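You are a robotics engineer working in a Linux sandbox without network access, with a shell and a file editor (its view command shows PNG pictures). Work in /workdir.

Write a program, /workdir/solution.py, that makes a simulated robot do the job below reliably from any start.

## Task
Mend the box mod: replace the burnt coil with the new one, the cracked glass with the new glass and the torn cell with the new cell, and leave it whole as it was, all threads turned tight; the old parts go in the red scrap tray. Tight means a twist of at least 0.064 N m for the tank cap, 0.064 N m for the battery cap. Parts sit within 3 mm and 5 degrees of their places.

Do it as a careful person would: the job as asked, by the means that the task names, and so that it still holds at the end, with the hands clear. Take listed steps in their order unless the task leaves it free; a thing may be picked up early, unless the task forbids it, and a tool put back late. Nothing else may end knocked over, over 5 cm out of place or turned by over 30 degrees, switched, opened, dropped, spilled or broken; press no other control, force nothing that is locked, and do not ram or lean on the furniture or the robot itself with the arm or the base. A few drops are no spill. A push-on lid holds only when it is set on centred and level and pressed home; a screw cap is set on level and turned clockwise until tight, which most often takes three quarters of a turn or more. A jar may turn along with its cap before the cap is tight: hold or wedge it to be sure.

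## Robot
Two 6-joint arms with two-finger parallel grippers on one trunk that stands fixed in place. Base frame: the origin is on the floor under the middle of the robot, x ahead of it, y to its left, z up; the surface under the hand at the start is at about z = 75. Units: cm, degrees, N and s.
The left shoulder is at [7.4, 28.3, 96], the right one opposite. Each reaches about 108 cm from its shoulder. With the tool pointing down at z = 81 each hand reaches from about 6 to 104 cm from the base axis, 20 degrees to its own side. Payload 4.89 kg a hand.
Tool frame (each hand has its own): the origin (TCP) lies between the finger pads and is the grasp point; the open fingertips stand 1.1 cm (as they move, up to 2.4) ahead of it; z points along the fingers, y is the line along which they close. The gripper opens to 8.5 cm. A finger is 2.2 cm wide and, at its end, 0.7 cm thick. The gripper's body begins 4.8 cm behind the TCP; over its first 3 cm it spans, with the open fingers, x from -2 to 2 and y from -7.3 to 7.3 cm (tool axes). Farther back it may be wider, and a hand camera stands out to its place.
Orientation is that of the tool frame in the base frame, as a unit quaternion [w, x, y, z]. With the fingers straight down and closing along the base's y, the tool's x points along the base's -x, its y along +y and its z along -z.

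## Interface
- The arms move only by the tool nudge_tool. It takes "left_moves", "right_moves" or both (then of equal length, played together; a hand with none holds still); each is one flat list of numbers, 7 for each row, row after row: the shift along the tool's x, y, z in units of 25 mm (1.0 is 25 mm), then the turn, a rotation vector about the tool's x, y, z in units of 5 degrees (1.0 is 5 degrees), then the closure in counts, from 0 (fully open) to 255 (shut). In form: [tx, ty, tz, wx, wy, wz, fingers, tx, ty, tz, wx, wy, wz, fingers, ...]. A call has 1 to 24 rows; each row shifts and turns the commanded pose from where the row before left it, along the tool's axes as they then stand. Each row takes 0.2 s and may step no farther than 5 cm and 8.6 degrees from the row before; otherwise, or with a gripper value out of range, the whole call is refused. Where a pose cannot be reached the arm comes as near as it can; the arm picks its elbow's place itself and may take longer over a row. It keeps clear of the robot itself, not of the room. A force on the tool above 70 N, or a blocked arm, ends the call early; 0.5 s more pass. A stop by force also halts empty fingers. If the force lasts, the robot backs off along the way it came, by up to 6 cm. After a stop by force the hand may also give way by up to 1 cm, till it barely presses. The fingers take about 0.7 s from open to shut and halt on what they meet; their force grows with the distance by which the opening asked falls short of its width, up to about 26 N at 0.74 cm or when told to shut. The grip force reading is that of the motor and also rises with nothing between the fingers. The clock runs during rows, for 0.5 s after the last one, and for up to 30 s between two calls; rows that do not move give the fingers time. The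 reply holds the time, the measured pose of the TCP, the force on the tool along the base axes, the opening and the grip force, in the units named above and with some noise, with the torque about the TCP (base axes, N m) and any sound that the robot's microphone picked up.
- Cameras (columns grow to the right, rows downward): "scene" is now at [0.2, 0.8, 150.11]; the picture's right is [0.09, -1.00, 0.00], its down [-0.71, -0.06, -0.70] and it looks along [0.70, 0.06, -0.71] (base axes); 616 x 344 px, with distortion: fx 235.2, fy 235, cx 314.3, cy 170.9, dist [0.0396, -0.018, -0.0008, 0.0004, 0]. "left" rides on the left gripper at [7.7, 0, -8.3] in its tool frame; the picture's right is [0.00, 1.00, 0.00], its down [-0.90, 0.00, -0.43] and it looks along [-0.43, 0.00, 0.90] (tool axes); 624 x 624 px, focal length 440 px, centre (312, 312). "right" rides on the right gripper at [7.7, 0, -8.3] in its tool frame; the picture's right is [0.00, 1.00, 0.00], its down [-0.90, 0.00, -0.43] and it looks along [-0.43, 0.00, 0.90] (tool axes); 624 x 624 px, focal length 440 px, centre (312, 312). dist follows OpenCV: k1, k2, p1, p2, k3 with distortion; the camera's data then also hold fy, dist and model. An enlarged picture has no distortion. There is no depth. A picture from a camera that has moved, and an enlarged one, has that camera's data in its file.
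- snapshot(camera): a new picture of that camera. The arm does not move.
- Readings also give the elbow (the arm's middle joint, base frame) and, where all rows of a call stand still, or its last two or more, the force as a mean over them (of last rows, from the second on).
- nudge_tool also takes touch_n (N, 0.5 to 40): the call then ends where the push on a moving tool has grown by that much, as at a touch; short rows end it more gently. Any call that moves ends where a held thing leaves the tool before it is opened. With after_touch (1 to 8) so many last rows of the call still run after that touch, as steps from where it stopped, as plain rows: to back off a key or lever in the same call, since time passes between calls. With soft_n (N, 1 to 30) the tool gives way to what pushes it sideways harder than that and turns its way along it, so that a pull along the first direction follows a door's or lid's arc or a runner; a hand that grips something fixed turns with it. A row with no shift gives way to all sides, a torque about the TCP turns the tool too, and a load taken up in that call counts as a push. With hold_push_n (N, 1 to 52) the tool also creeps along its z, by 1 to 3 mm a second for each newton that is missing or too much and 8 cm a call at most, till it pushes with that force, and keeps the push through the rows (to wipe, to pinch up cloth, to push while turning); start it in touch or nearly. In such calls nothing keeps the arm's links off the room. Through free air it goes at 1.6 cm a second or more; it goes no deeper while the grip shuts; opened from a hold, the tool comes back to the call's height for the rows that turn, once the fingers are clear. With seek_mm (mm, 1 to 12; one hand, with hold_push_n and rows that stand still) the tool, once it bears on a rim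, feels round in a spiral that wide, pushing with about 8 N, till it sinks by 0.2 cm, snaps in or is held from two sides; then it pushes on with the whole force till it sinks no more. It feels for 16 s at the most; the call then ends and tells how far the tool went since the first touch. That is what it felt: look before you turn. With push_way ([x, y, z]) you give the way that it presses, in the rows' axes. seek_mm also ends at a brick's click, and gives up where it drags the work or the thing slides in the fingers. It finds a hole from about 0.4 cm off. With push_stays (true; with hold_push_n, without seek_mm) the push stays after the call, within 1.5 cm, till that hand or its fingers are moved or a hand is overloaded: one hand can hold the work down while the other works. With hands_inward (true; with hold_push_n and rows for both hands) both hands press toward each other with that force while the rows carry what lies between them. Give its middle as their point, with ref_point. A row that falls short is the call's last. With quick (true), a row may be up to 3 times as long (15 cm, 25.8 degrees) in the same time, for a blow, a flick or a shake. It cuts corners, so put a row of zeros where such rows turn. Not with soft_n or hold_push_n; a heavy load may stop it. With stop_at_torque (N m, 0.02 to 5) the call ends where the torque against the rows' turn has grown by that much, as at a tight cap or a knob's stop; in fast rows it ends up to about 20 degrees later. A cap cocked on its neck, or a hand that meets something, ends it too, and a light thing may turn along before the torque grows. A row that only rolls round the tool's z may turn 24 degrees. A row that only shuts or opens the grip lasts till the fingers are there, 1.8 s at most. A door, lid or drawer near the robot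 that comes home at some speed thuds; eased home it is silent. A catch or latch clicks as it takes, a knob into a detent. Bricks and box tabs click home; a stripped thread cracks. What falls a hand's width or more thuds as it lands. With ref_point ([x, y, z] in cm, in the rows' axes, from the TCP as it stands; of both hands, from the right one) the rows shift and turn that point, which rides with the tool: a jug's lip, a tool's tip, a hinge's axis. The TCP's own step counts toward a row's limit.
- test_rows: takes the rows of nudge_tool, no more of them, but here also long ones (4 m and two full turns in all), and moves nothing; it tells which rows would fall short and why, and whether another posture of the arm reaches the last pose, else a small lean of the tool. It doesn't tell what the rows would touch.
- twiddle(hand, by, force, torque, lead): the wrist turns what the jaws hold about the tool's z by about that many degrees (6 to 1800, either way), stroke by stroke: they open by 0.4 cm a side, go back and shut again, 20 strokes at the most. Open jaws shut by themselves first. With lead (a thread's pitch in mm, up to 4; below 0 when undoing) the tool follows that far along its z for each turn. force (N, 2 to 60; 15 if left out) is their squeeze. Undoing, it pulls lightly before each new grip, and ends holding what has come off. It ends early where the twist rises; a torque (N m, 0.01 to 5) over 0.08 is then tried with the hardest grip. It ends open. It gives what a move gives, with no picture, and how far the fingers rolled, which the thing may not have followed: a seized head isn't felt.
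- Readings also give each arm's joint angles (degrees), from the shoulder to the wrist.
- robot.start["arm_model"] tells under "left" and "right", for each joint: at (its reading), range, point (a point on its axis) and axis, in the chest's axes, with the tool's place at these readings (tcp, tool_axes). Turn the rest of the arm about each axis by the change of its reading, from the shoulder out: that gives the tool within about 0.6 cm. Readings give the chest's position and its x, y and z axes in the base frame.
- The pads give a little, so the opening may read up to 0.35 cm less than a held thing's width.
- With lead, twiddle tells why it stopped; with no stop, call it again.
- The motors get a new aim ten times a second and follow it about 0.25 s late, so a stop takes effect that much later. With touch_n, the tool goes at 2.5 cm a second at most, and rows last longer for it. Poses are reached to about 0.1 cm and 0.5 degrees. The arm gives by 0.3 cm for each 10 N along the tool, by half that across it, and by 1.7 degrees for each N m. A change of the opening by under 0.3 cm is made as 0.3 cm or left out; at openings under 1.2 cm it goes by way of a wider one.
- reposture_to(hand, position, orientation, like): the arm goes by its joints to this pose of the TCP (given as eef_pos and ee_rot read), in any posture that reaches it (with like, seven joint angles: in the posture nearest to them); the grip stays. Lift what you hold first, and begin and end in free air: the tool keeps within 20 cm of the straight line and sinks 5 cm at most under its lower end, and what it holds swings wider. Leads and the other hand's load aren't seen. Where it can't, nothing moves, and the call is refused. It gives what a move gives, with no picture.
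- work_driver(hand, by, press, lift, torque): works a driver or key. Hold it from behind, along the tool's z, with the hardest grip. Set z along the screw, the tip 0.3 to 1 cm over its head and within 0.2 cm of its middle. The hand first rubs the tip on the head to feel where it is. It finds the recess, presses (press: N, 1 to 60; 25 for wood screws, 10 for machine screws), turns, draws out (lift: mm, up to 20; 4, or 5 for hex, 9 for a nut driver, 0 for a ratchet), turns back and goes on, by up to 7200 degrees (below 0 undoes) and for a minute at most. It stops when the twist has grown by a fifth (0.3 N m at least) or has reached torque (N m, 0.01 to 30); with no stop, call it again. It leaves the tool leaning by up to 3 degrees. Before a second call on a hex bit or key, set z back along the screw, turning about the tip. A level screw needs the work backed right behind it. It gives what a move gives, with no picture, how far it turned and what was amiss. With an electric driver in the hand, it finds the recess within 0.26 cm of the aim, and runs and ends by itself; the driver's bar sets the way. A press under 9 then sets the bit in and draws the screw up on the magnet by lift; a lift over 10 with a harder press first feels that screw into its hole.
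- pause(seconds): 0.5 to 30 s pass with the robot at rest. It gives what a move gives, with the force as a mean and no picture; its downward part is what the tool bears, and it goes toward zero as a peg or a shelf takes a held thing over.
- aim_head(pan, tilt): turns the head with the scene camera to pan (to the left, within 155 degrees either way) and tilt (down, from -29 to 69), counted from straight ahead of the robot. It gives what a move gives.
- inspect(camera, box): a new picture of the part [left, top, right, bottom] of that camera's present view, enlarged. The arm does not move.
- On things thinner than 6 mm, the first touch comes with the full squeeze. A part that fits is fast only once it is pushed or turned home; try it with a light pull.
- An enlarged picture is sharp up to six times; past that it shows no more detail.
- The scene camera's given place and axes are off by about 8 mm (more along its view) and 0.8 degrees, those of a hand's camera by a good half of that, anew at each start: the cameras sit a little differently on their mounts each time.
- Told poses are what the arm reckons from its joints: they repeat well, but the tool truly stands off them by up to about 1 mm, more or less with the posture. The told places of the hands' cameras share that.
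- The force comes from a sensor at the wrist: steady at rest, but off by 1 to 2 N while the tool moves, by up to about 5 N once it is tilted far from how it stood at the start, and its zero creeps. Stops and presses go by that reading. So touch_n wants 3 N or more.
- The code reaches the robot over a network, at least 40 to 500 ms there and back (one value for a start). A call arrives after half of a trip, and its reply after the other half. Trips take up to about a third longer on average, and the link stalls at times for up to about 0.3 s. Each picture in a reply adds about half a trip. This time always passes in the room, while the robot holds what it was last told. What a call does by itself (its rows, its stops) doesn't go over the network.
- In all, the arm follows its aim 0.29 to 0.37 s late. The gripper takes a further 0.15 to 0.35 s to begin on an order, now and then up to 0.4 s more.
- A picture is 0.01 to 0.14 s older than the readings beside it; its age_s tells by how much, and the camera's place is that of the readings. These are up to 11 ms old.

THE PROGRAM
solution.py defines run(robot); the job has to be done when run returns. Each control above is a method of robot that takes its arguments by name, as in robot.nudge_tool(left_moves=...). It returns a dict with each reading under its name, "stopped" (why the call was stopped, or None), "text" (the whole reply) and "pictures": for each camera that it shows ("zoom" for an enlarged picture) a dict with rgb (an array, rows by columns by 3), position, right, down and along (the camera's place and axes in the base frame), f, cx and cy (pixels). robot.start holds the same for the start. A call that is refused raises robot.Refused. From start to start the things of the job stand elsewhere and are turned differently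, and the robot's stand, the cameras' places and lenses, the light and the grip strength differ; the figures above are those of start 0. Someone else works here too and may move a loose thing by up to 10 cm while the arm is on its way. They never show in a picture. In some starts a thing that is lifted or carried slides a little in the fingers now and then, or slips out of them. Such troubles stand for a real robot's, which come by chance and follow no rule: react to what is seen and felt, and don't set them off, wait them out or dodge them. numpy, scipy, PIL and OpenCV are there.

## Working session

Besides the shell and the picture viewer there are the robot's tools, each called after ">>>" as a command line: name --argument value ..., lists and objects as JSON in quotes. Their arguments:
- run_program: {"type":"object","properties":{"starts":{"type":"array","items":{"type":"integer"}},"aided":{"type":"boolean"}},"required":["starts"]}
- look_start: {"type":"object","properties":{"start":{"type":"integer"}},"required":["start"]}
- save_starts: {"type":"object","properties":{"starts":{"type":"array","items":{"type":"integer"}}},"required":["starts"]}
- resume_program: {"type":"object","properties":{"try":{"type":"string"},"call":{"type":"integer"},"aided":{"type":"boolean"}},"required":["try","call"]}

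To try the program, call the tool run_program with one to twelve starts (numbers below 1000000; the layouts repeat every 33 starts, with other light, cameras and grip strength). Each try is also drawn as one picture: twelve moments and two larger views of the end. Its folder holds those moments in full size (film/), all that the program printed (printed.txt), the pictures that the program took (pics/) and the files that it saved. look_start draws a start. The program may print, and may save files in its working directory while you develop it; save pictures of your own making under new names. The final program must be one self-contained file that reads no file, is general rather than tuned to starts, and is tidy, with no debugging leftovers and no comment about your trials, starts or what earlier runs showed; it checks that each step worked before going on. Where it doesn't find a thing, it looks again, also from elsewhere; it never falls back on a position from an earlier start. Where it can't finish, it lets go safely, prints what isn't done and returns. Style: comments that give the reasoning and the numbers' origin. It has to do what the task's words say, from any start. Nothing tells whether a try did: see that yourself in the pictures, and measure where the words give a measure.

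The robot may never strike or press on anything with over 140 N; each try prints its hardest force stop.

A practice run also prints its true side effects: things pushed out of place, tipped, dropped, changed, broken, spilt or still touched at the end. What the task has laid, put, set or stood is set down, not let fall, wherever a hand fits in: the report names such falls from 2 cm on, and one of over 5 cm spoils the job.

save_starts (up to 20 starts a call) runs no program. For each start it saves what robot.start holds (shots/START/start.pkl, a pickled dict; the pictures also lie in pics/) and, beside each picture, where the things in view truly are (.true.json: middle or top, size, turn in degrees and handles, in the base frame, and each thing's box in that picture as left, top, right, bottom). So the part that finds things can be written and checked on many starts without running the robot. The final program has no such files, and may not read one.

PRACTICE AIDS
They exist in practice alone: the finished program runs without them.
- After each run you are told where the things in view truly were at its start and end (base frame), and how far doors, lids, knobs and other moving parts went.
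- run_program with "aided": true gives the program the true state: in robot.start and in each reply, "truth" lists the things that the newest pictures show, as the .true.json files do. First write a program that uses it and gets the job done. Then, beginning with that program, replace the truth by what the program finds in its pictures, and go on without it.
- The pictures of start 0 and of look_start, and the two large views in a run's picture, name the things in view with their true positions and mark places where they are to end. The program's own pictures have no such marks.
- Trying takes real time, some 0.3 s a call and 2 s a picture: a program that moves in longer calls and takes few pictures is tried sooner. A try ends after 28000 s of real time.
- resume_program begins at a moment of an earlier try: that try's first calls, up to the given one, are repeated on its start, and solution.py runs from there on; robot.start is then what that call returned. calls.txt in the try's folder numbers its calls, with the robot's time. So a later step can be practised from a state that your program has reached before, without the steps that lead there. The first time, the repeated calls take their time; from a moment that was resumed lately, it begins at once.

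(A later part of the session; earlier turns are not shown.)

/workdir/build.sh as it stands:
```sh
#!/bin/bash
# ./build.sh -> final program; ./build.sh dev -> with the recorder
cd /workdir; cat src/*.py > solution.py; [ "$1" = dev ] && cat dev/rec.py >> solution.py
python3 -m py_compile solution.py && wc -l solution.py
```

```bash
cd /workdir && cat src/70_handling.py
```

```text
# ---------------------------------------------------------------- taking up and setting down
# A grip is the tool's pose in the part's axes: downward(spin, tilt) with the closing line square
# to the part's axis.  Tilt 0 comes from its top, 90 from its side, 180 from its foot.

SPARE = 0.55                    # room between the part and each open finger
UPRIGHT, LYING, INVERTED = (0,), (90, -90), (180,)      # turns of a set down part against the upright
LEANS = -42, 56                 # beyond these the camera or the wrist comes down on the table


def make_grip(part, spin, tilt, gap=0.12):
    R, tip = downward(spin, tilt), tip_ahead(part.width)
    along = np.cos(np.radians(tilt))
    if abs(along) > 0.85:
        # From an end, the pads lap over it by the part's depth.
        return Pose(np.sign(along) * (part.shape.half - part.depth / 2) * Z - (tip - part.depth / 2) * R[:, 2], R)
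    # From the side, the pads' deepest corner stops `gap` short of the far side, so that it clears the
    # table when the part lies; the other corner stays 0.3 or more over it when the part stands.
    past_axis = part.shape.radius - gap - PAD * abs(along)
    return Pose(past_axis * unit(R[:, 2] * (1, 1, 0)) - 0.2 * along * Z - tip * R[:, 2], R)


def make_end_grip(part, spin, lean, side):
    """For a part that lies against a wall: the jaws take it by its ends, the pads' corner 0.15 over the table."""
    R = turn(Z, spin + lean) @ np.array([-Y * side, Z * side, -X]).T
    past_axis = (part.shape.radius - 0.15 - PAD * abs(np.sin(np.radians(lean)))) / np.cos(np.radians(lean))
    return Pose((past_axis - tip_ahead(2 * part.shape.half)) * R[:, 2], R)


def tilt_of(held):
    return bearing([-held.z[2], held.z[0]])


class Handler(Lookout):
    def station_yaw(self):
        """At the mod the fingers close across it, and the camera looks over the lower station."""
        return bearing(self.mod.y)

    def grips(self, part, cramped):
        """Ways to hold a part as it now rests, each with a cost for being awkward; more where it is cramped."""
        pose = self.place_of(part)
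        if part.seated:
            return [(0, make_grip(part, self.station_yaw() - bearing(pose.x), 0))]
        if abs(pose.z[2]) > 0.94:
            leans = (0, 10, -10, 22, -22, -40, 50) + cramped * (-75, 75)
            return [(abs(lean) / 8, make_grip(part, spin, lean + 180 * (pose.z[2] < 0)))
                    for spin, lean in grid(range(0, 360, 15), leans)]
        # A roll about the part's axis gains reach; the finger on the low side then needs more room.
        up, outside = bearing(pose.R.T @ Z), part.shape.radius + SPARE + 0.7
        tilts = [side * (90 + lean) for side in (1, -1) for lean in (0, 12, 25, 38, 50, -12, -25, -38, -50)]
        shifts = np.array([0] + cramped * [1, -1]) * (part.shape.half - 0.7)
        found = [(abs(abs(tilt) - 90) / 8 + abs(roll) / 2 + 2 * abs(shift),
                  make_grip(part, up + roll + 180 * (tilt < 0), tilt,
                            0.12 + outside * np.sin(np.radians(abs(roll)))).raised(shift))
                 for tilt, roll, shift in grid(tilts, (0, 5, -5, 10, -10), shifts)]
        for lean, side, shift in grid((0, 10, -10, 20, -20), (1, -1), (0, 0.6, -0.6)) if cramped else ():
            found.append((abs(lean) / 8 + 2 * abs(shift), make_end_grip(part, up, lean, side) @ Pose(shift * X)))
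        return found

    def room(self, arm, pose, outline, solids, rise):
        """How far a hand keeps from other things at a pose and on its way up; below zero where it can't be had."""
        lean = np.degrees(np.arcsin(np.clip(pose.x[2], -1, 1)))
        if not (pose.z[2] < 0 and LEANS[0] < lean < LEANS[1] and arm.reaches(pose.raised(rise))):
            return -1
        # The joints' housings are 6 in radius; things behind the work stand up to 10 high.
        if (arm.wrist(pose)[:, 2] < self.table + np.where(arm.wrist(pose)[:, 0] > self.mod.p[0] + 6, 18, 9)).any():
            return -1
        way_up = [pose.raised(0.25)] + [arm.drawn_in(pose.raised(height)) for height in (rise + 3, rise + 7)]
        return min(clearance(np.concatenate([step @ outline for step in way_up]), solids, 1),
                   clearance(arm.wrist(pose), solids) - 6.5)

    def strain(self, arm, pose):
        stretch, roll = arm.posture(pose)
        return max(0, stretch - 76) + abs(roll) / 60 + arm.across(pose)

    def open_grips(self, part, cramped):
        """The arms, grips and openings for which there is room, the easiest first."""
        pose, solids = self.place_of(part), self.solids([part.shape])
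        rise = part.way_out + 0.4 if part.seated else 2.0
        options, outlines = [], {}
        for (cost, grip), arm in itertools.product(self.grips(part, cramped), self.arms):
            opening = part.span(grip.inverse()) + 2 * (0.3 if cramped else SPARE)
            if opening not in outlines:
                outlines[opening] = hull(gripper(Pose(), opening))
            room = self.room(arm, pose @ grip, outlines[opening], solids, rise)
            if room > (0.05 if cramped else 0.12):
                eye = arm.drawn_in((pose @ grip).raised(4)) @ arm.mount.p
                cost += 12 * max(0, 1 - room) + 8 * (not part.seated and hidden(pose.p[None], eye, solids)[0])
                cost += self.strain(arm, pose @ grip) + np.linalg.norm(arm.pose.p - pose.p) / 25
                options.append((cost, arm, grip, opening))
        return [option[1:] for option in sorted(options, key=lambda option: option[0])]

    def choose_grip(self, part, aims):
        """The easiest arm, grip and opening that lead to the first aim that can be had at all."""
        for cramped in (False, True):
            options = self.open_grips(part, cramped)
            for aim in aims:
                hopeless = set()
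                for arm, grip, opening in options:
                    held = grip.inverse()
                    kind = arm.name, *np.round([*held.z, held.p[0]], 1)
                    if kind not in hopeless and aim(part, arm, held):
                        return arm, grip, opening
                    hopeless.add(kind)
        raise Trouble(f"no hand can get at the {part.name}")

    # Aims: each gives the tool's pose at which a held part has arrived, or None.

    def on_mod(self, part, arm, held):
        """Only a part that hangs straight and well within the pads is put on the mod."""
        slid = held.p - make_grip(part, 0, 0).inverse().p
        if endwise(held) or abs(tilt_of(held)) > 2.5 or np.abs(slid).max() > 0.35:
            return None
        R = downward(self.station_yaw(), tilt_of(held))
        pose = Pose((self.mod @ part.home).p - R @ held.p, R)
        return pose if arm.reaches(pose.raised(part.way_out + 0.4)) else None

    def on_spots(self, spots, attitudes, elbow_room, for_good=False):
        """An aim: at rest on one of the spots, the earlier the better, and `elbow_room` from other things.

        The fingertips may stand lower than the part by `slack`, which it then has to drop."""
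        margin = min(0.5, elbow_room)

        def aim(part, arm, held, slack=0.05):
            outline = hull(gripper(Pose(), part.span(held) + 2 * SPARE) + part.shape.solids(held))
            solids, options = self.solids([part.shape]), []
            for attitude in set(attitudes) & set(LYING) if endwise(held) else attitudes:
                lean, lying = 0 if endwise(held) else wrap(tilt_of(held) - attitude), attitude in LYING
                height = part.shape.radius if lying else part.shape.half
                tips = Box(Pose(R=downward(0, lean)), (-PAD, 0, 0), (PAD, 0, tip_ahead(part.span(held)))).points(5)
                if not LEANS[0] < lean < LEANS[1] or tips[:, 2].min() < (downward(0, lean) @ held.p)[2] - height - slack:
                    continue
                for order, spot in enumerate(spots):
                    if clearance(spot[None] + (0.5 + height) * Z, solids) < part.shape.radius + elbow_room:
                        continue
                    # Laid crosswise, a part can be taken up again with the hand leaning to either side.
                    for yaw in range(-165, 181, 15) if for_good or not lying else (0,) if endwise(held) else (90, -90):
                        R = downward(yaw, lean)
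                        pose = Pose(spot + height * Z - R @ held.p, R)
                        options.append((order / 2 + abs(lean) / 10 + self.strain(arm, pose)
                                        + np.linalg.norm(arm.pose.x - pose.x), pose))
            options.sort(key=lambda option: option[0])
            return next((pose for _, pose in options if self.room(arm, pose, outline, solids, 3.0) > margin), None)
        return aim

    def in_front(self, attitudes, side=1):
        """An aim: on the bare table in front of the mod, where both arms reach."""
        spots = [self.mod.p + (-x, y, 0) for x, y in grid((14, 18, 22), range(-20, 21, 4))]
        spots = [spot for spot in spots if all(arm.reaches(Pose(spot + 17 * Z, downward(0))) for arm in self.arms)]
        spots.sort(key=lambda spot: flat(spot - self.mod.p - (-16, 7 * side, 0)))
        return self.on_spots(spots, attitudes, 6.0)

    def in_tray(self, part, arm, held, slack=0.05):
        """An aim: the small parts share the tray's outer half; the cell, unsteady on its foot, is laid in the rest."""
        tray, tall = self.blocks[TRAY], part.shape.half > 3 * part.shape.radius
        outward = np.sign(tray.y @ (tray.p - self.mod.p))
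        rows = (-2.9, -1.5, 0, 1.5, 2.9) if tall else (4.5, 1.5, 3, 0)
        spots = [tray @ (x, y * outward, TRAY_FLOOR) for y, x in grid(rows, (0, 0.7, -0.7) + (2, -2) * (not tall))]
        attitudes = LYING if tall else UPRIGHT + INVERTED + LYING
        return self.on_spots(spots, attitudes, 0.3, for_good=True)(part, arm, held, slack)

    # The moves themselves.

    def close_on(self, part, aims):
        """Brings a hand round a part and closes it."""
        arm, grip, opening = self.choose_grip(part, aims)
        pose = self.place_of(part)
        top = max(solid.points(9)[:, 2].max() for solid in part.shape.solids(pose))
        rise = top + 1.5 - ((pose @ grip) @ hull(gripper(Pose(), opening)))[:, 2].min()
        self.travel(arm, arm.drawn_in((pose @ grip).raised(rise)))
        arm.fingers(opening)
        if part.seated:
            self.check_mod(self.glance(arm, (pose.p[0], pose.p[1], top), 4))
        else:
            self.check_part(part, arm)
        self.unloaded = arm.read("contact_force")[2]
        pose = self.place_of(part)
        goal = pose @ grip
        arm.move(arm.drawn_in(goal.raised(rise - 1.2)), touch_n=6) or arm.move(goal, step=0.2, touch_n=4)
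        if arm.pose.p[2] > goal.p[2] + 0.35:
            arm.move(arm.drawn_in(goal.raised(rise)))
            if not part.seated:
                part.lose(pose.p)
            raise Mishap(f"the fingers met something over the {part.name}")
        arm.settle(Pose((*goal.p[:2], arm.pose.p[2]), goal.R))
        # The jaws draw the part into their middle plane.  Glass is spared their whole force.
        held = arm.pose.inverse() @ pose
        part.held = Pose(held.p * (1, 0, 1), grip.R.T if endwise(held) else downward(0, tilt_of(held)).T)
        arm.fingers(part.span(held) - 0.25 if part.shape.hollow else 0)
        part.arm, arm.part, part.pose = arm, part, None
        self.check_grip(arm)

    def lift(self, part, rise):
        arm = part.arm
        arm.move(arm.pose.raised(rise), step=0.4, touch_n=15)
        part.seated = False
        self.check_grip(arm)

    def let_go(self, part):
        """Opens and rises straight up till the fingers are clear of the part's top."""
        arm, pose = part.arm, self.place_of(part)
        part.arm = arm.part = None
        arm.fingers(part.span(part.held) + 2 * SPARE)
        top = max(solid.points(9)[:, 2].max() for solid in part.shape.solids(pose))
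        clear = arm.pose.raised(top + 0.5 - (arm.pose @ self.outline(arm))[:, 2].min())
        arm.move(arm.drawn_in(clear), arm.drawn_in(clear.raised(1.5)), step=1.0)
        return pose

    def destination(self, part, aims):
        """Where a held part can be set down, by the first aim that can be had, else any way on the bare table.

        Returns the tool's pose there, one over it, and whether that is in the tray."""
        for slack, aim in itertools.product((0.25, 1.2), aims + [self.in_front(UPRIGHT + INVERTED + LYING)]):
            goal, in_tray = aim(part, part.arm, part.held, slack), aim == self.in_tray
            if goal:
                return goal, part.arm.drawn_in(goal.raised(5 if in_tray else 3)), in_tray
        raise Trouble(f"there is no room to set the {part.name} down")

    def set_down(self, part, aims):
        """Sets a held part down by touch; hold and tray are looked at first, which may change the plan."""
        arm = part.arm
        goal, over, in_tray = self.destination(part, aims)
        for _ in range(4):
            self.travel(arm, over)
            if in_tray and not self.fit_block(TRAY, self.glance(arm, goal.p, 12, [TRAY]), self.blocks[TRAY]):
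                self.find_block(TRAY, self.blocks[TRAY].p)
            self.check_hold(part)
            goal, over, in_tray = self.destination(part, aims)
            if flat(over.p - arm.pose.p) < 1.5 and angle_between(over.x, arm.pose.x) < 10:
                break
        else:
            self.travel(arm, over)
        arm.move(goal.raised(1.0), step=0.5, touch_n=4) or arm.move(goal.raised(-0.8), step=0.12, touch_n=3)
        self.check_grip(arm)
        # The part now rests on what was under the spot, whatever it has slid in the fingers.
        height = (goal @ part.held).p[2]
        pose = self.let_go(part)
        self.note_pose(part, Pose((*pose.p[:2], height), pose.R))
        self.check_part(part, arm)
```

```bash
cd /workdir && cat src/80_job.py; cat dev/rec.py; cat lg.sh
```

```text
# ---------------------------------------------------------------- the job

THREAD = 720        # both caps come off, and are home again, after two turns
TIGHT = 0.085       # a third more than the 0.064 asked; the last 15 degrees of a thread take 0.11


class Mender(Handler):
    def persist(self, step, part):
        """Repeats a step, each time from the state that things are in, until it tells that it is done."""
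        for _ in range(12):
            self.check_time()
            try:
                for arm in self.arms:
                    if arm.part and arm.part.seated:
                        self.let_go(arm.part)
                if not (part.seated or part.arm or part.pose):
                    self.find(part)
                if step(part):
                    return
            except Mishap as mishap:
                print(f"Trying again: {mishap}.")
        raise Trouble(f"too many tries with the {part.name}")

    # Threads.

    def swing_room(self, arm, cap):
        """The tool's yaws between which the open fingers turn round a cap without meeting anything."""
        outline = hull(gripper(Pose(), cap.width + 0.8))
        solids = self.solids([part.shape for part in self.parts if part.home.p[1] == cap.home.p[1]])

        def free(yaw):
            pose = Pose(arm.pose.p, downward(yaw))
            return abs(arm.posture(pose)[1]) < 168 and clearance(pose @ outline, solids) > 0.45

        low, high = (self.station_yaw() + way * len(list(itertools.takewhile(free, self.station_yaw() + way * np.arange(1, 16))))
                     for way in (-5, 5))
        if high - low < 30:
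            raise Trouble(f"the fingers have no room to turn the {cap.name}")
        return low, high

    def regrip(self, cap, yaw):
        """Opens, turns back to a yaw and grips the cap again on its axis; the thread lifts it by 0.2 in all."""
        arm = cap.arm
        home = self.mod @ cap.home @ make_grip(cap, 0, 0)
        pose = Pose(home.p + 0.2 * np.clip(cap.undone / THREAD, 0, 1) * Z, downward(yaw))
        arm.fingers(cap.width + 0.8)
        arm.move(pose)
        arm.settle(pose, 0.1)
        arm.fingers(0)
        self.check_grip(arm)

    def roll(self, cap, degrees, step, **stops):
        """Turns a cap clockwise with the hand; tells whether that was stopped."""
        arm, count = cap.arm, int(np.ceil(abs(degrees) / step))
        before = bearing(arm.pose.y)
        stopped = arm.rows([[0, 0, 0, 0, 0, degrees / count]] * count, **stops)
        cap.undone -= wrap(before - bearing(arm.pose.y))
        return stopped

    def comes_free(self, arm, rise):
        """Pulls a little; a coil pops out.  If the mod (2.5 N) comes along, it is set back in its cradle."""
        start, arm.heard = arm.pose, ""
        arm.move(start.raised(rise), step=0.15, touch_n=15)
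        if arm.rest()[0] - self.unloaded > -1.6 or "pop" in arm.heard:
            return True
        arm.move(start, step=0.15, touch_n=8)
        return False

    def unscrew(self, cap):
        low, high = self.swing_room(cap.arm, cap)
        cap.undone = max(cap.undone, 0)
        for _ in range(int(2 * THREAD / (high - low))):
            self.regrip(cap, low)
            self.roll(cap, low - high, 15)
            if cap.undone > THREAD + 20 and self.comes_free(cap.arm, 0.5):
                cap.undone = THREAD
                return
        raise Trouble(f"the {cap.name} does not come off")

    def screw(self, cap):
        """Runs a cap on under a light push and tightens it; one that binds within its first turn is cocked."""
        low, high = self.swing_room(cap.arm, cap)
        for _ in range(int(2 * THREAD / (high - low))):
            self.regrip(cap, high)
            step = 7 if cap.undone < high - low + 60 else 15
            if self.roll(cap, high - low, step, hold_push_n=3, stop_at_torque=TIGHT) and self.tighten(cap, high):
                if cap.undone > THREAD / 2:
                    return False
                cap.undone = 0
                return True
        return False

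    def tighten(self, cap, yaw):
        """A stop by torque ends with a slight turn back, so the last degrees are plain short rolls.

        They go on to the thread's hard end, or, where the pads slip before that, through the seal's 15 degrees
        twice over.  Tells whether the twist has been reached."""
        self.regrip(cap, yaw)
        idle, twists = cap.arm.rest()[1], []
        while len(twists) < 20 and max(twists, default=0) < 1.8 * TIGHT:
            self.roll(cap, 1.5, 0.75)
            twists.append(cap.arm.read("ft_torque")[2] - idle)
        twist = twists[-1] if twists[-1] >= 1.8 * TIGHT else np.median(twists[-8:])
        if twist > TIGHT:
            print(f"The {cap.name} is tight: {twist:.2f} N m after {THREAD - cap.undone:.0f} degrees.")
        return twist > TIGHT

    # Off the mod and onto it.

    def take(self, part, aims):
        if part.arm:
            return
        self.close_on(part, aims)
        arm, start = part.arm, part.arm.pose
        if not part.seated:
            return self.lift(part, 2.0)
        if part in self.caps:
            self.unscrew(part)
        elif part in (self.old_coil, self.new_coil) and not self.comes_free(arm, 1.2):
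            raise Mishap(f"the {part.name} holds fast")
        self.lift(part, start.p[2] + part.way_out + 0.4 - arm.pose.p[2])

    def lower_onto_mod(self, part):
        """Lowers a held part into its place, feeling for the hole if it meets a rim; tells whether it went in."""
        arm = part.arm
        self.travel(arm, arm.drawn_in(self.on_mod(part, arm, part.held).raised(part.way_out + 3)))
        self.check_mod(self.glance(arm, (self.mod @ part.home).p + (part.way_out - part.shape.half) * Z, 4))
        self.check_hold(part)
        goal = self.on_mod(part, arm, part.held)
        if not goal:
            return False
        # A cap rests 0.2 high on its thread, the coil 0.1 on its seal.
        rest = goal.p[2] + (0.25 if part in self.caps else 0.1 if part is self.new_coil else 0)
        arm.move(goal.raised(part.way_out + 0.4), step=0.5, touch_n=5)
        arm.settle(goal.raised(part.way_out + 0.4))
        arm.move(goal.raised(-0.4), step=0.12, touch_n=3)
        if arm.pose.p[2] > rest + 0.1:
            arm.rows([[0] * 6] * 3, hold_push_n=7, seek_mm=3)
        self.check_grip(arm)
        part.seated = arm.pose.p[2] < rest + 0.3
        if not part.seated:
            arm.move(goal.raised(part.way_out + 0.4), step=0.4)
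        return part.seated

    def press_coil(self, arm):
        """The coil takes about 15 N, more than the pads carry: the shut fingertips press it till it clicks."""
        top = (self.mod @ self.new_coil.home).p + self.new_coil.shape.half * Z
        touching = Pose(top + tip_ahead(0) * Z, downward(self.station_yaw()))
        if flat(arm.pose.p - top) > 2:
            self.travel(arm, arm.drawn_in(touching.raised(3)))
        arm.fingers(0)
        arm.move(touching.raised(0.7))
        for force in (20, 28, 36):
            if "snap" not in arm.heard:
                arm.move(touching.raised(-1.5), step=0.08, touch_n=force)
                arm.move(touching.raised(0.7), step=0.4)
        arm.move(arm.drawn_in(touching.raised(2.5)))
        arm.fingers(4)
        return "snap" in arm.heard

    # The steps; each returns True once it is done.

    def set_aside(self, cap):
        if cap.seated or cap.arm:
            aims = [self.in_front(UPRIGHT, -1), self.in_front(LYING + INVERTED, -1)]
            self.take(cap, aims)
            self.set_down(cap, aims)
        return True

    def scrapped(self, part):
        return part.pose and TRAY.covers(self.blocks[TRAY], part.pose.p, -TRAY.WALL)

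    def scrap(self, part):
        if not self.scrapped(part):
            aims = [self.in_tray, self.in_front(LYING, -1), self.in_front(UPRIGHT + INVERTED, -1)]
            self.take(part, aims)
            self.set_down(part, aims)
        return self.scrapped(part)

    def fit(self, part):
        """A part that hangs askew or does not go in is stood on the table, to be taken afresh."""
        aims = [self.in_front(UPRIGHT + INVERTED if part.shape.hollow else UPRIGHT), self.in_front(LYING)]
        if part.seated:
            self.close_on(part, [self.on_mod])
        else:
            self.take(part, [self.on_mod] + aims)
            part.arm.heard = ""
            if not (self.on_mod(part, part.arm, part.held) and self.lower_onto_mod(part)):
                self.set_down(part, aims)
                return False
        arm = part.arm
        fast = self.screw(part) if part in self.caps else True
        self.let_go(part)
        if part is self.new_coil:
            fast = self.press_coil(arm)
        height = self.height_on_mod(part, arm)
        if height == np.inf:
            part.lose(self.place_of(part).p)
            raise Mishap(f"the {part.name} does not show on the mod")
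        if height > 0.2 or not fast:
            self.take(part, aims)
            self.set_down(part, aims)
            raise Mishap(f"the {part.name} did not sit right")
        return True

    def check_tray(self, part):
        """A last look: tray or part may have been moved since."""
        if self.scrap(part):
            self.check_part(part)
            return True

    def steps(self):
        return [("take off the tank cap", self.set_aside, self.tank_cap),
                ("scrap the cracked glass", self.scrap, self.old_glass),
                ("scrap the burnt coil", self.scrap, self.old_coil),
                ("fit the new coil", self.fit, self.new_coil),
                ("fit the new glass", self.fit, self.new_glass),
                ("screw on the tank cap", self.fit, self.tank_cap),
                ("take off the battery cap", self.set_aside, self.battery_cap),
                ("scrap the torn cell", self.scrap, self.old_cell),
                ("fit the new cell", self.fit, self.new_cell),
                ("screw on the battery cap", self.fit, self.battery_cap),
                ("check the cracked glass in the tray", self.check_tray, self.old_glass),
                ("check the burnt coil in the tray", self.check_tray, self.old_coil),
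                ("check the torn cell in the tray", self.check_tray, self.old_cell)]

    def withdraw(self):
        """Frees the hands, setting down what they hold, and takes them clear of the work."""
        for arm in sorted(self.arms, key=lambda arm: not arm.part):
            try:
                if arm.part and arm.part.seated:
                    self.let_go(arm.part)
                elif arm.part:
                    self.set_down(arm.part, [self.in_front(UPRIGHT + INVERTED + LYING)])
                self.park(arm)
            except (Trouble, self.robot.Refused) as trouble:
                print(f"The {arm.name} hand stays where it is: {trouble}.")


def run(robot):
    mender = Mender(robot)
    steps = mender.steps()
    try:
        mender.survey()
        while steps:
            mender.persist(*steps[0][1:])
            steps.pop(0)
        print("The mod is mended.")
    except Exception as trouble:        # whatever ends the job, the hands are freed
        print(f"Stopped: {trouble}. Not done: {', '.join(step[0] for step in steps)}.")
    mender.withdraw()


# ---- dev recorder
import pickle as _pickle, time as _time, traceback as _tb, functools as _ft
np.set_printoptions(precision=2,suppress=True,linewidth=220)
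_LOG=open('log.txt','w'); _D=[0]; _R=[None]; _M=[None]
def _log(*a):
    print('%4d'%(_R[0].n if _R[0] else 0),' '*_D[0],*a,file=_LOG,flush=True)
def _f(a):
    if isinstance(a,Pose): return 'P%s z%s'%(np.round(a.p,2),np.round(a.z,2))
    if isinstance(a,(Part,Arm)): return a.name
    if isinstance(a,np.ndarray): return str(np.round(a,2))
    if isinstance(a,(bool,np.bool_)): return str(bool(a))
    if isinstance(a,(float,np.floating)): return '%.2f'%a
    if isinstance(a,(int,str)) or a is None: return str(a)
    if isinstance(a,View): return 'v%d'%getattr(a,'index',-1)
    if isinstance(a,(tuple,list)): return '('+' '.join(filter(None,map(_f,a)))+')' if len(a)<5 else ''
    return ''
_NAMES=('new glass','new cell','new coil','tank cap','battery cap','cracked glass','burnt coil','torn cell','red scrap tray','box mod','service cradle','new parts holder')
class _Dog(BaseException): pass
_CAP=1800; _T0=[_time.time()]
class Rec:
    def __init__(s,robot):
        s._r=robot; s.start=robot.start; s.Refused=robot.Refused; s.n=0; s.truth={}; s.views=[]; s.npic=0; s._t(robot.start); s.t=0; _R[0]=s; s.last=dict(robot.start)
    def _t(s,r):
        T=r.get('truth')
        if T:
            for t in (T['things'] if isinstance(T,dict) else T):
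                if 'centre' in t and t['name'] in _NAMES:
                    o=s.truth.get(t['name'])
                    if o and (np.linalg.norm(np.subtract(o['centre'],t['centre']))>.35): _log('TRUTH',t['name'],t['centre'],'yaw',t.get('yaw'),'tilt',t.get('tilt'))
                    s.truth[t['name']]=t
    def __getattr__(s,name):
        def f(**k):
            if s.n>_CAP or _time.time()-_T0[0]>2000: raise _Dog()
            r=getattr(s._r,name)(**k); s.n+=1; s._t(r); s.t=r.get('time_s',s.t)
            if name in('inspect','snapshot'): s.npic+=1
            elif name=='nudge_tool':
                h='left' if 'left_moves' in k else 'right'; st={a:b for a,b in k.items() if not a.endswith('moves')}
                extra=[l[:110] for l in r['text'].split('\n') if not l.startswith(('stopped','time_s','left_','right_','chest','head pan','left joints','right joints','truth'))]
                _log('.',h[0],len(k[h+'_moves'])//7,' '.join('%s=%s'%(a[:6],b) for a,b in st.items()),r[h+'_eef_pos'],'F',r[h+'_contact_force'],'Tz',r[h+'_ft_torque'][2],'w',r[h+'_grip_width'],r[h+'_grasp_force'],('STOP '+r['stopped'].split(': ',1)[-1][:60]) if r['stopped'] else '',*extra)
            return r
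        return f
_view=Arm.view
def _rec_view(self,point,radius):
    v=_view(self,point,radius); R=self.robot; M=_M[0]
    R.views.append(dict(i=R.npic-1,n=R.n,hand=self.name,f=v.f,cx=v.centre[0],cy=v.centre[1],cam=(v.camera.p,v.camera.R),tool=(v.tool.p,v.tool.R),w=self.opening,point=np.array(point),radius=radius,tag=_TAG[-1] if _TAG else '',truth={k:(t['centre'],t.get('yaw'),t.get('tilt')) for k,t in R.truth.items()},
      mod=M.mod and (M.mod.p,M.mod.R),blocks={b.colour:(p.p,p.R) for b,p in M.blocks.items()},parts={p.name:(p.seated,p.pose and (p.pose.p,p.pose.R),p.arm and (p.held.p,p.held.R)) for p in M.parts},fits=[]))
    v.index=len(R.views)-1
    return v
Arm.view=_rec_view
_TAG=[]
def _wrap(cls,name,tag=False):
    fn=getattr(cls,name)
    def w(self,*a,**k):
        _log(name,*filter(None,map(_f,a))); _D[0]+=1
        if tag: _TAG.append(name+' '+' '.join(x.name for x in a if isinstance(x,Part)))
        t=_time.process_time()
        try: r=fn(self,*a,**k)
        except Trouble as e:
            if not hasattr(e,'seen'): _log('!!',repr(e))
            e.seen=1; raise
        finally:
            _D[0]-=1
            if tag: _TAG.pop()
        x=''
        if name=='check_hold': x='held %s tilt %.1f'%(a[0].held.p,tilt_of(a[0].held))
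        if name in('check_mod','find_mod') and self.mod: x='%s yaw %.1f'%(self.mod.p,bearing(self.mod.x))
        if name in('check_part','identify') and a[0].pose: x=_f(a[0].pose)
        if name=='choose_grip': x='tilt %.0f %s'%(tilt_of(r[1].inverse()),_f(self.place_of(a[0])@r[1])); r_=r[0]
        else: r_=r
        if name=='close_on': x='held %s'%a[0].held.p
        if r_ is not None or x: _log('=',name,_f(r_),x,'(%.0fs)'%(_time.process_time()-t) if _time.process_time()-t>5 else '')
        return r
    setattr(cls,name,w)
for _n in 'find_mod find_block identify find seek check_part close_on lift set_down lower_onto_mod height_on_mod'.split():
    if hasattr(Mender,_n): _wrap(Mender,_n,True)
for _n in 'check_mod check_hold fit_block choose_grip let_go swing_room comes_free unscrew screw press_coil set_aside scrap fit tighten check_tray'.split():
    if hasattr(Mender,_n): _wrap(Mender,_n)
_fit=fit_edges
def fit_edges(views,model,pose,doubt,spans,axes=np.eye(3)):
    p,f=_fit(views,model,pose,doubt,spans,axes); sh=getattr(model,'__self__',None)
    _log('fit',_f(views),'found %.2f'%f,'moved',p.p-pose.p,('paint %.2f'%likeness(views,sh,p,.03)[1][0]) if isinstance(sh,Shape) else '')
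    for v in views:
        if hasattr(v,'index'):
            pts=v.visible(model,p); _R[0].views[v.index]['fits'].append((v.project(p@pts).reshape(-1,2).astype(np.float32) if len(pts) else np.zeros((0,2)),f,(p.p,p.R)))
    return p,f
_init=Bench.__init__
def _rec_init(self,robot): _init(self,robot); _M[0]=self
Bench.__init__=_rec_init
_run=run
def run(robot):
    robot=Rec(robot); t=_time.process_time(); _T0[0]=_time.time()
    try:
        import signal
        def _bark(*a): raise _Dog()
        signal.signal(signal.SIGALRM,_bark); signal.alarm(2100)
    except Exception as e: print('no alarm',e)
    try: _run(robot)
    except BaseException: print(_tb.format_exc()[-1500:])
    finally:
        _pickle.dump(robot.views,open('views.pkl','wb')); print('calls',robot.n,'pictures',robot.npic,'time %.0f'%robot.t,'cpu %.0f'%(_time.process_time()-t),'wall %.0f'%(_time.time()-_T0[0])); _LOG.close()
#!/bin/bash
# lg.sh run from to [all]  -> compact log
f=runs/${1%:*}_start${1#*:}/log.txt
if [ "$4" = all ]; then awk -v a=$2 -v b=$3 '$1>=a && $1<=b' $f
else awk -v a=$2 -v b=$3 '$1>=a && $1<=b' $f | grep -v '^ *[0-9]* *\. ' | grep -v -E '^ *[0-9]+ +(check_hold|check_mod|fit_block|choose_grip|let_go|lift|close_on|comes_free) '; fi | sed -E 's/  +/ /g; s/\[ /[/g' | cut -c1-${W:-150}
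```

```bash
cd /workdir && ./build.sh dev && ls runs | sed -E 's/.*_start//' | sort -n | uniq | tr '\n' ' '
```

```text
1780 solution.py
0 1 2 3 4 5 6 7 8 9 10 11 12 13 14 15 16 17 18 19 33 34 36 37 38 40 41 66 99 132 
```

>>> run_program --starts '[35,39,42,43,44,45,46,47]' --aided true

```text
start 35: the program ran to its end; ended at 999 s after 603 calls; force stops 0; side effects: none; picture: runs/031_start35/film.png
truly, at the start (base frame, cm): new glass middle [89.9, 19.1, 76.7], turned -165.0 degrees; new cell middle [79.0, 28.8, 78.2], turned -58.0 degrees; new coil middle [78.9, 18.0, 75.6], turned 166.0 degrees; tank cap middle [84.8, 4.7, 88.0], turned -90.0 degrees; battery cap middle [84.8, 0.9, 84.5], turned -90.0 degrees; cracked glass middle [84.8, 4.7, 85.9], turned -90.0 degrees; scrap tray top [86.6, -20.0, 75.7], turned -103.0 degrees; red scrap tray middle [86.6, -20.0, 76.5], turned -103.0 degrees
truly, at the end (base frame, cm): new glass middle [84.9, 4.6, 85.9], turned -77.0 degrees; new cell middle [84.8, 0.8, 81.8], turned 33.0 degrees; new coil middle [84.8, 4.7, 85.2], turned 149.0 degrees; tank cap middle [84.8, 4.7, 88.0], turned -62.0 degrees; battery cap middle [84.8, 0.9, 84.5], turned -75.0 degrees; burnt coil middle [86.2, -21.3, 77.0], turned -140.0 degrees; cracked glass middle [85.6, -24.2, 77.1], turned -150.0 degrees; torn cell middle [86.4, -16.9, 76.6], turned 90.0 degrees; scrap tray top [86.6, -20.0, 75.7], turned -103.0 degrees
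truly, parts that move: puff tester's pump knob slides from 0 (shut) to 78 (open) mm: -0 at the start, -0 to -0 on the way, -0 at the end; blister cover turns from 0 (shut) to 120 (open) degrees: -0 at the start, -0 to -0 on the way, -0 at the end; 12 V socket switch turns from -12 (shut) to 12 (open) degrees: -12 at the start, -12 to -12 on the way, -12 at the end
The tank cap is tight: 0.23 N m after 721 degrees.
The battery cap is tight: 0.32 N m after 720 degrees.
The mod is mended.
calls 603 pictures 72 time 999 cpu 56 wall 482

start 39: the program ran to its end; ended at 1080 s after 571 calls; force stops 0; side effects: none; picture: runs/031_start39/film.png
truly, at the start (base frame, cm): new glass middle [85.5, 3.4, 76.7], turned -43.0 degrees; new cell middle [82.2, -1.4, 78.5], turned -54.0 degrees; new coil middle [85.1, 13.3, 75.9], turned 2.0 degrees; tank cap middle [79.8, -10.3, 88.0], turned -90.0 degrees; battery cap middle [79.8, -14.1, 84.5], turned -90.0 degrees; cracked glass middle [79.8, -10.3, 85.9], turned -90.0 degrees; scrap tray top [83.6, -31.6, 75.7], turned -113.0 degrees
truly, at the end (base frame, cm): new glass middle [79.9, -10.3, 85.9], turned 32.0 degrees; new cell middle [79.8, -14.1, 81.8], turned 20.0 degrees; new coil middle [79.8, -10.3, 85.2], turned 81.0 degrees; tank cap middle [79.8, -10.3, 88.0], turned -136.0 degrees; battery cap middle [79.8, -14.1, 84.5], turned -73.0 degrees; burnt coil middle [83.0, -32.9, 77.0], turned -105.0 degrees; cracked glass middle [81.7, -35.5, 77.1], turned -105.0 degrees; torn cell middle [84.8, -28.6, 76.6], turned 60.0 degrees; scrap tray top [83.6, -31.6, 75.7], turned -113.0 degrees
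truly, parts that move: 12 V socket switch turns from -12 (shut) to 12 (open) degrees: -12 at the start, -12 to -12 on the way, -12 at the end; outlet B switch turns from -12 (shut) to 12 (open) degrees: -12 at the start, -12 to -12 on the way, -12 at the end; outlet A switch turns from -12 (shut) to 12 (open) degrees: -12 at the start, -12 to -12 on the way, -12 at the end; puff tester's pump knob slides from 0 (shut) to 78 (open) mm: -0 at the start, -0 to -0 on the way, -0 at the end; blister cover turns from 0 (shut) to 120 (open) degrees: -0 at the start, -0 to -0 on the way, -0 at the end; near tobacco pack's tray slides from 0 (shut) to 78 (open) mm: 0 at the start, 0 to 0 on the way, 0 at the end
Trying again: the new coil is not as it was.
The tank cap is tight: 0.23 N m after 722 degrees.
The battery cap is tight: 0.19 N m after 718 degrees.
The mod is mended.
calls 571 pictures 77 time 1080 cpu 67 wall 500

start 42: the program ran to its end; ended at 1054 s after 589 calls; force stops 0; side effects: none; picture: runs/031_start42/film.png
truly, at the start (base frame, cm): new glass middle [82.8, 14.1, 78.1], turned 66.0 degrees; new cell middle [90.7, 12.6, 78.5], turned 149.0 degrees; tank cap middle [84.8, -10.3, 88.0], turned -90.0 degrees; battery cap middle [84.8, -14.1, 84.5], turned -90.0 degrees; cracked glass middle [84.8, -10.3, 85.9], turned -90.0 degrees; scrap tray top [87.4, -29.5, 75.7], turned -109.0 degrees; new parts holder middle [84.8, 7.0, 76.3], turned -90.0 degrees
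truly, at the end (base frame, cm): new glass middle [84.8, -10.4, 85.9], turned 139.0 degrees; new cell middle [84.8, -14.2, 81.8], turned -137.0 degrees; tank cap middle [84.8, -10.3, 88.0], turned -136.0 degrees; battery cap middle [84.8, -14.1, 84.5], turned -76.0 degrees; burnt coil middle [86.8, -30.8, 77.0], turned -90.0 degrees; cracked glass middle [86.0, -33.7, 77.1], turned -105.0 degrees; torn cell middle [88.1, -26.9, 76.6], turned -105.0 degrees; scrap tray top [87.4, -29.5, 75.7], turned -109.0 degrees
truly, parts that move: 12 V socket switch turns from -12 (shut) to 12 (open) degrees: -12 at the start, -12 to -12 on the way, -12 at the end; outlet B switch turns from -12 (shut) to 12 (open) degrees: -12 at the start, -12 to -12 on the way, -12 at the end; puff tester's pump knob slides from 0 (shut) to 78 (open) mm: -0 at the start, -0 to -0 on the way, -0 at the end; blister cover turns from 0 (shut) to 120 (open) degrees: -0 at the start, -0 to -0 on the way, -0 at the end; near tobacco pack's tray slides from 0 (shut) to 78 (open) mm: 0 at the start, 0 to 0 on the way, 0 at the end
The tank cap is tight: 0.36 N m after 724 degrees.
The battery cap is tight: 0.17 N m after 717 degrees.
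The mod is mended.
calls 589 pictures 75 time 1054 cpu 56 wall 487

start 43: the program ran to its end; ended at 1079 s after 612 calls; force stops 0; side effects: none; picture: runs/031_start43/film.png
truly, at the start (base frame, cm): new glass middle [90.3, 6.4, 76.7], turned -119.0 degrees; new cell middle [79.0, 18.6, 78.2], turned -40.0 degrees; new coil middle [78.4, 12.5, 75.6], turned -1.0 degrees; tank cap middle [84.8, -5.3, 88.0], turned -90.0 degrees; battery cap middle [84.8, -9.1, 84.5], turned -90.0 degrees; cracked glass middle [84.8, -5.3, 85.9], turned -90.0 degrees; scrap tray top [87.7, -26.1, 75.7], turned -91.0 degrees; new parts holder middle [84.8, 12.0, 76.3], turned -90.0 degrees; red scrap tray middle [87.7, -26.1, 76.5], turned -91.0 degrees
truly, at the end (base frame, cm): new glass middle [84.8, -5.4, 85.9], turned -59.0 degrees; new cell middle [84.8, -9.2, 81.8], turned 14.0 degrees; new coil middle [84.8, -5.3, 85.2], turned 123.0 degrees; tank cap middle [84.8, -5.3, 88.0], turned -136.0 degrees; battery cap middle [84.8, -9.1, 84.5], turned -75.0 degrees; burnt coil middle [87.6, -27.4, 77.0], turned -91.0 degrees; cracked glass middle [87.6, -30.3, 77.1], turned -90.0 degrees; torn cell middle [87.0, -23.4, 76.6], turned -60.0 degrees; scrap tray top [87.7, -26.1, 75.7], turned -91.0 degrees
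truly, parts that move: 12 V socket switch turns from -12 (shut) to 12 (open) degrees: -12 at the start, -12 to -12 on the way, -12 at the end; puff tester's pump knob slides from 0 (shut) to 78 (open) mm: -0 at the start, -0 to -0 on the way, -0 at the end; blister cover turns from 0 (shut) to 120 (open) degrees: -0 at the start, -0 to -0 on the way, -0 at the end; near tobacco pack's tray slides from 0 (shut) to 78 (open) mm: 0 at the start, 0 to 0 on the way, 0 at the end
The tank cap is tight: 0.16 N m after 722 degrees.
The battery cap is tight: 0.18 N m after 719 degrees.
The mod is mended.
calls 612 pictures 78 time 1079 cpu 63 wall 507

start 44: the program ran to its end; ended at 994 s after 600 calls; force stops 0; side effects: none; picture: runs/031_start44/film.png
truly, at the start (base frame, cm): new glass middle [89.7, 6.2, 76.7], turned -116.0 degrees; new cell middle [76.6, 1.0, 75.9], turned -93.0 degrees; new coil middle [79.4, 11.9, 75.6], turned -141.0 degrees; tank cap middle [84.8, -10.3, 88.0], turned -90.0 degrees; battery cap middle [84.8, -14.1, 84.5], turned -90.0 degrees; cracked glass middle [84.8, -10.3, 85.9], turned -90.0 degrees; scrap tray top [85.8, -34.1, 75.7], turned -89.0 degrees; red scrap tray middle [85.8, -34.1, 76.5], turned -89.0 degrees; box mod middle [84.8, -12.2, 80.5], turned -90.0 degrees; service cradle middle [84.8, -12.2, 77.0], turned -90.0 degrees
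truly, at the end (base frame, cm): new glass middle [84.8, -10.4, 85.9], turned -55.0 degrees; new cell middle [84.8, -14.2, 81.8], turned -110.0 degrees; new coil middle [84.8, -10.3, 85.2], turned 10.0 degrees; tank cap middle [84.8, -10.3, 88.0], turned -135.0 degrees; battery cap middle [84.8, -14.1, 84.5], turned -58.0 degrees; burnt coil middle [85.8, -35.3, 77.0], turned -90.0 degrees; cracked glass middle [85.9, -38.4, 77.1], turned -91.0 degrees; torn cell middle [85.7, -31.3, 76.6], turned -60.0 degrees; scrap tray top [85.8, -34.1, 75.7], turned -89.0 degrees
truly, parts that move: puff tester's pump knob slides from 0 (shut) to 78 (open) mm: -0 at the start, -0 to -0 on the way, -0 at the end; blister cover turns from 0 (shut) to 120 (open) degrees: -0 at the start, -0 to -0 on the way, -0 at the end; 12 V socket switch turns from -12 (shut) to 12 (open) degrees: -12 at the start, -12 to -12 on the way, -12 at the end; outlet B switch turns from -12 (shut) to 12 (open) degrees: -12 at the start, -12 to -12 on the way, -12 at the end
The tank cap is tight: 0.16 N m after 722 degrees.
The battery cap is tight: 0.21 N m after 724 degrees.
The mod is mended.
calls 600 pictures 72 time 994 cpu 55 wall 484

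start 45: the program ran to its end; ended at 1223 s after 605 calls; force stops 0; side effects: none; picture: runs/031_start45/film.png
truly, at the start (base frame, cm): new glass middle [90.5, 18.8, 76.7], turned 32.0 degrees; new cell middle [79.0, 20.1, 78.2], turned 107.0 degrees; new coil middle [81.1, 27.5, 75.9], turned 86.0 degrees; tank cap middle [84.8, 9.7, 88.0], turned -90.0 degrees; battery cap middle [84.8, 5.9, 84.5], turned -90.0 degrees; cracked glass middle [84.8, 9.7, 85.9], turned -90.0 degrees; scrap tray top [92.0, -14.8, 75.7], turned -87.0 degrees; new parts holder middle [89.4, 30.9, 76.3], turned -84.0 degrees
truly, at the end (base frame, cm): new glass middle [84.8, 9.6, 85.9], turned 120.0 degrees; new cell middle [84.7, 5.9, 81.8], turned -161.0 degrees; new coil middle [84.8, 9.7, 85.2], turned 34.0 degrees; tank cap middle [84.8, 9.7, 88.0], turned -61.0 degrees; battery cap middle [84.8, 5.9, 84.5], turned -74.0 degrees; burnt coil middle [89.5, -16.3, 77.0], turned 135.0 degrees; cracked glass middle [91.9, -19.1, 77.1], turned -135.0 degrees; torn cell middle [91.7, -11.8, 76.6], turned 90.0 degrees; scrap tray top [92.0, -14.8, 75.7], turned -87.0 degrees
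truly, parts that move: puff tester's pump knob slides from 0 (shut) to 78 (open) mm: -0 at the start, -0 to -0 on the way, -0 at the end; blister cover turns from 0 (shut) to 120 (open) degrees: -0 at the start, -0 to -0 on the way, -0 at the end; 12 V socket switch turns from -12 (shut) to 12 (open) degrees: -12 at the start, -12 to -12 on the way, -12 at the end
The tank cap is tight: 0.16 N m after 721 degrees.
Trying again: the battery cap is not as it was.
The battery cap is tight: 0.19 N m after 721 degrees.
The mod is mended.
calls 605 pictures 80 time 1223 cpu 90 wall 568

start 46: the program ran to its end; ended at 937 s after 546 calls; force stops 0; side effects: none; picture: runs/031_start46/film.png
truly, at the start (base frame, cm): new glass middle [84.1, 9.6, 76.7], turned 14.0 degrees; new cell middle [74.1, 22.1, 78.2], turned 106.0 degrees; new coil middle [85.6, 22.2, 75.9], turned 114.0 degrees; tank cap middle [79.8, -0.3, 88.0], turned -90.0 degrees; battery cap middle [79.8, -4.1, 84.5], turned -90.0 degrees; cracked glass middle [79.8, -0.3, 85.9], turned -90.0 degrees; scrap tray top [84.6, -21.2, 75.7], turned -108.0 degrees; red scrap tray middle [84.6, -21.2, 76.5], turned -108.0 degrees; box mod middle [79.8, -2.2, 80.5], turned -90.0 degrees; service cradle middle [79.8, -2.2, 77.0], turned -90.0 degrees; new parts holder middle [79.8, 17.0, 76.3], turned -90.0 degrees
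truly, at the end (base frame, cm): new glass middle [79.8, -0.3, 85.9], turned 117.0 degrees; new cell middle [79.7, -4.1, 81.8], turned -164.0 degrees; new coil middle [79.8, -0.3, 85.2], turned 16.0 degrees; tank cap middle [79.8, -0.3, 88.0], turned -86.0 degrees; battery cap middle [79.8, -4.1, 84.5], turned -76.0 degrees; burnt coil middle [84.1, -22.4, 77.0], turned -90.0 degrees; cracked glass middle [83.1, -25.3, 77.1], turned -105.0 degrees; torn cell middle [85.4, -18.4, 76.6], turned 75.0 degrees; scrap tray top [84.6, -21.2, 75.7], turned -108.0 degrees
truly, parts that move: 12 V socket switch turns from -12 (shut) to 12 (open) degrees: -12 at the start, -12 to -12 on the way, -12 at the end; puff tester's pump knob slides from 0 (shut) to 78 (open) mm: -0 at the start, -0 to -0 on the way, -0 at the end; blister cover turns from 0 (shut) to 120 (open) degrees: -0 at the start, -0 to -0 on the way, -0 at the end; near tobacco pack's tray slides from 0 (shut) to 78 (open) mm: 0 at the start, 0 to 0 on the way, 0 at the end
The tank cap is tight: 0.22 N m after 721 degrees.
The battery cap is tight: 0.21 N m after 720 degrees.
The mod is mended.
calls 546 pictures 67 time 937 cpu 48 wall 454

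start 47: the program ran to its end; ended at 945 s after 568 calls; force stops 0; side effects: none; picture: runs/031_start47/film.png
truly, at the start (base frame, cm): new glass middle [92.1, -2.1, 76.5], turned 56.0 degrees; new cell middle [79.7, 7.4, 78.2], turned 80.0 degrees; new coil middle [83.7, 15.9, 75.9], turned -150.0 degrees; tank cap middle [84.8, -10.3, 88.0], turned -90.0 degrees; battery cap middle [84.8, -14.1, 84.5], turned -90.0 degrees; cracked glass middle [84.8, -10.3, 85.9], turned -90.0 degrees; scrap tray top [92.1, -31.2, 75.7], turned -97.0 degrees
truly, at the end (base frame, cm): new glass middle [84.8, -10.3, 85.9], turned 74.0 degrees; new cell middle [84.8, -14.1, 81.8], turned 140.0 degrees; new coil middle [84.8, -10.3, 85.2], turned 171.0 degrees; tank cap middle [84.8, -10.3, 88.0], turned -134.0 degrees; battery cap middle [84.8, -14.1, 84.5], turned -60.0 degrees; burnt coil middle [91.9, -32.5, 77.0], turned -90.0 degrees; cracked glass middle [91.7, -35.5, 77.1], turned -105.0 degrees; torn cell middle [92.4, -27.9, 76.6], turned 75.0 degrees; scrap tray top [92.1, -31.2, 75.7], turned -97.0 degrees
truly, parts that move: 12 V socket switch turns from -12 (shut) to 12 (open) degrees: -12 at the start, -12 to -12 on the way, -12 at the end; outlet B switch turns from -12 (shut) to 12 (open) degrees: -12 at the start, -12 to -12 on the way, -12 at the end; puff tester's pump knob slides from 0 (shut) to 78 (open) mm: -0 at the start, -0 to -0 on the way, -0 at the end; blister cover turns from 0 (shut) to 120 (open) degrees: -0 at the start, -0 to -0 on the way, -0 at the end
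The tank cap is tight: 0.24 N m after 722 degrees.
The battery cap is tight: 0.29 N m after 720 degrees.
The mod is mended.
calls 568 pictures 71 time 945 cpu 49 wall 441
```

```bash
cd /workdir; grep -h -o 'heard[^"]*' runs/031_*/log.txt | sort | uniq -c; grep '!!' runs/031_*/log.txt; awk 'length>120 {print FILENAME": "FNR": "length}' src/*.py
```

```text
      8 heard: pop
      8 heard: snap
runs/031_start39/log.txt: 162     !! Mishap('the new coil is not as it was')
runs/031_start45/log.txt: 492     !! Mishap('the battery cap is not as it was')
src/40_things.py: 155: 121
src/60_looking.py: 29: 121
src/60_looking.py: 55: 128
src/60_looking.py: 133: 122
src/60_looking.py: 207: 121
src/60_looking.py: 227: 125
src/70_handling.py: 132: 121
src/80_job.py: 37: 129
```

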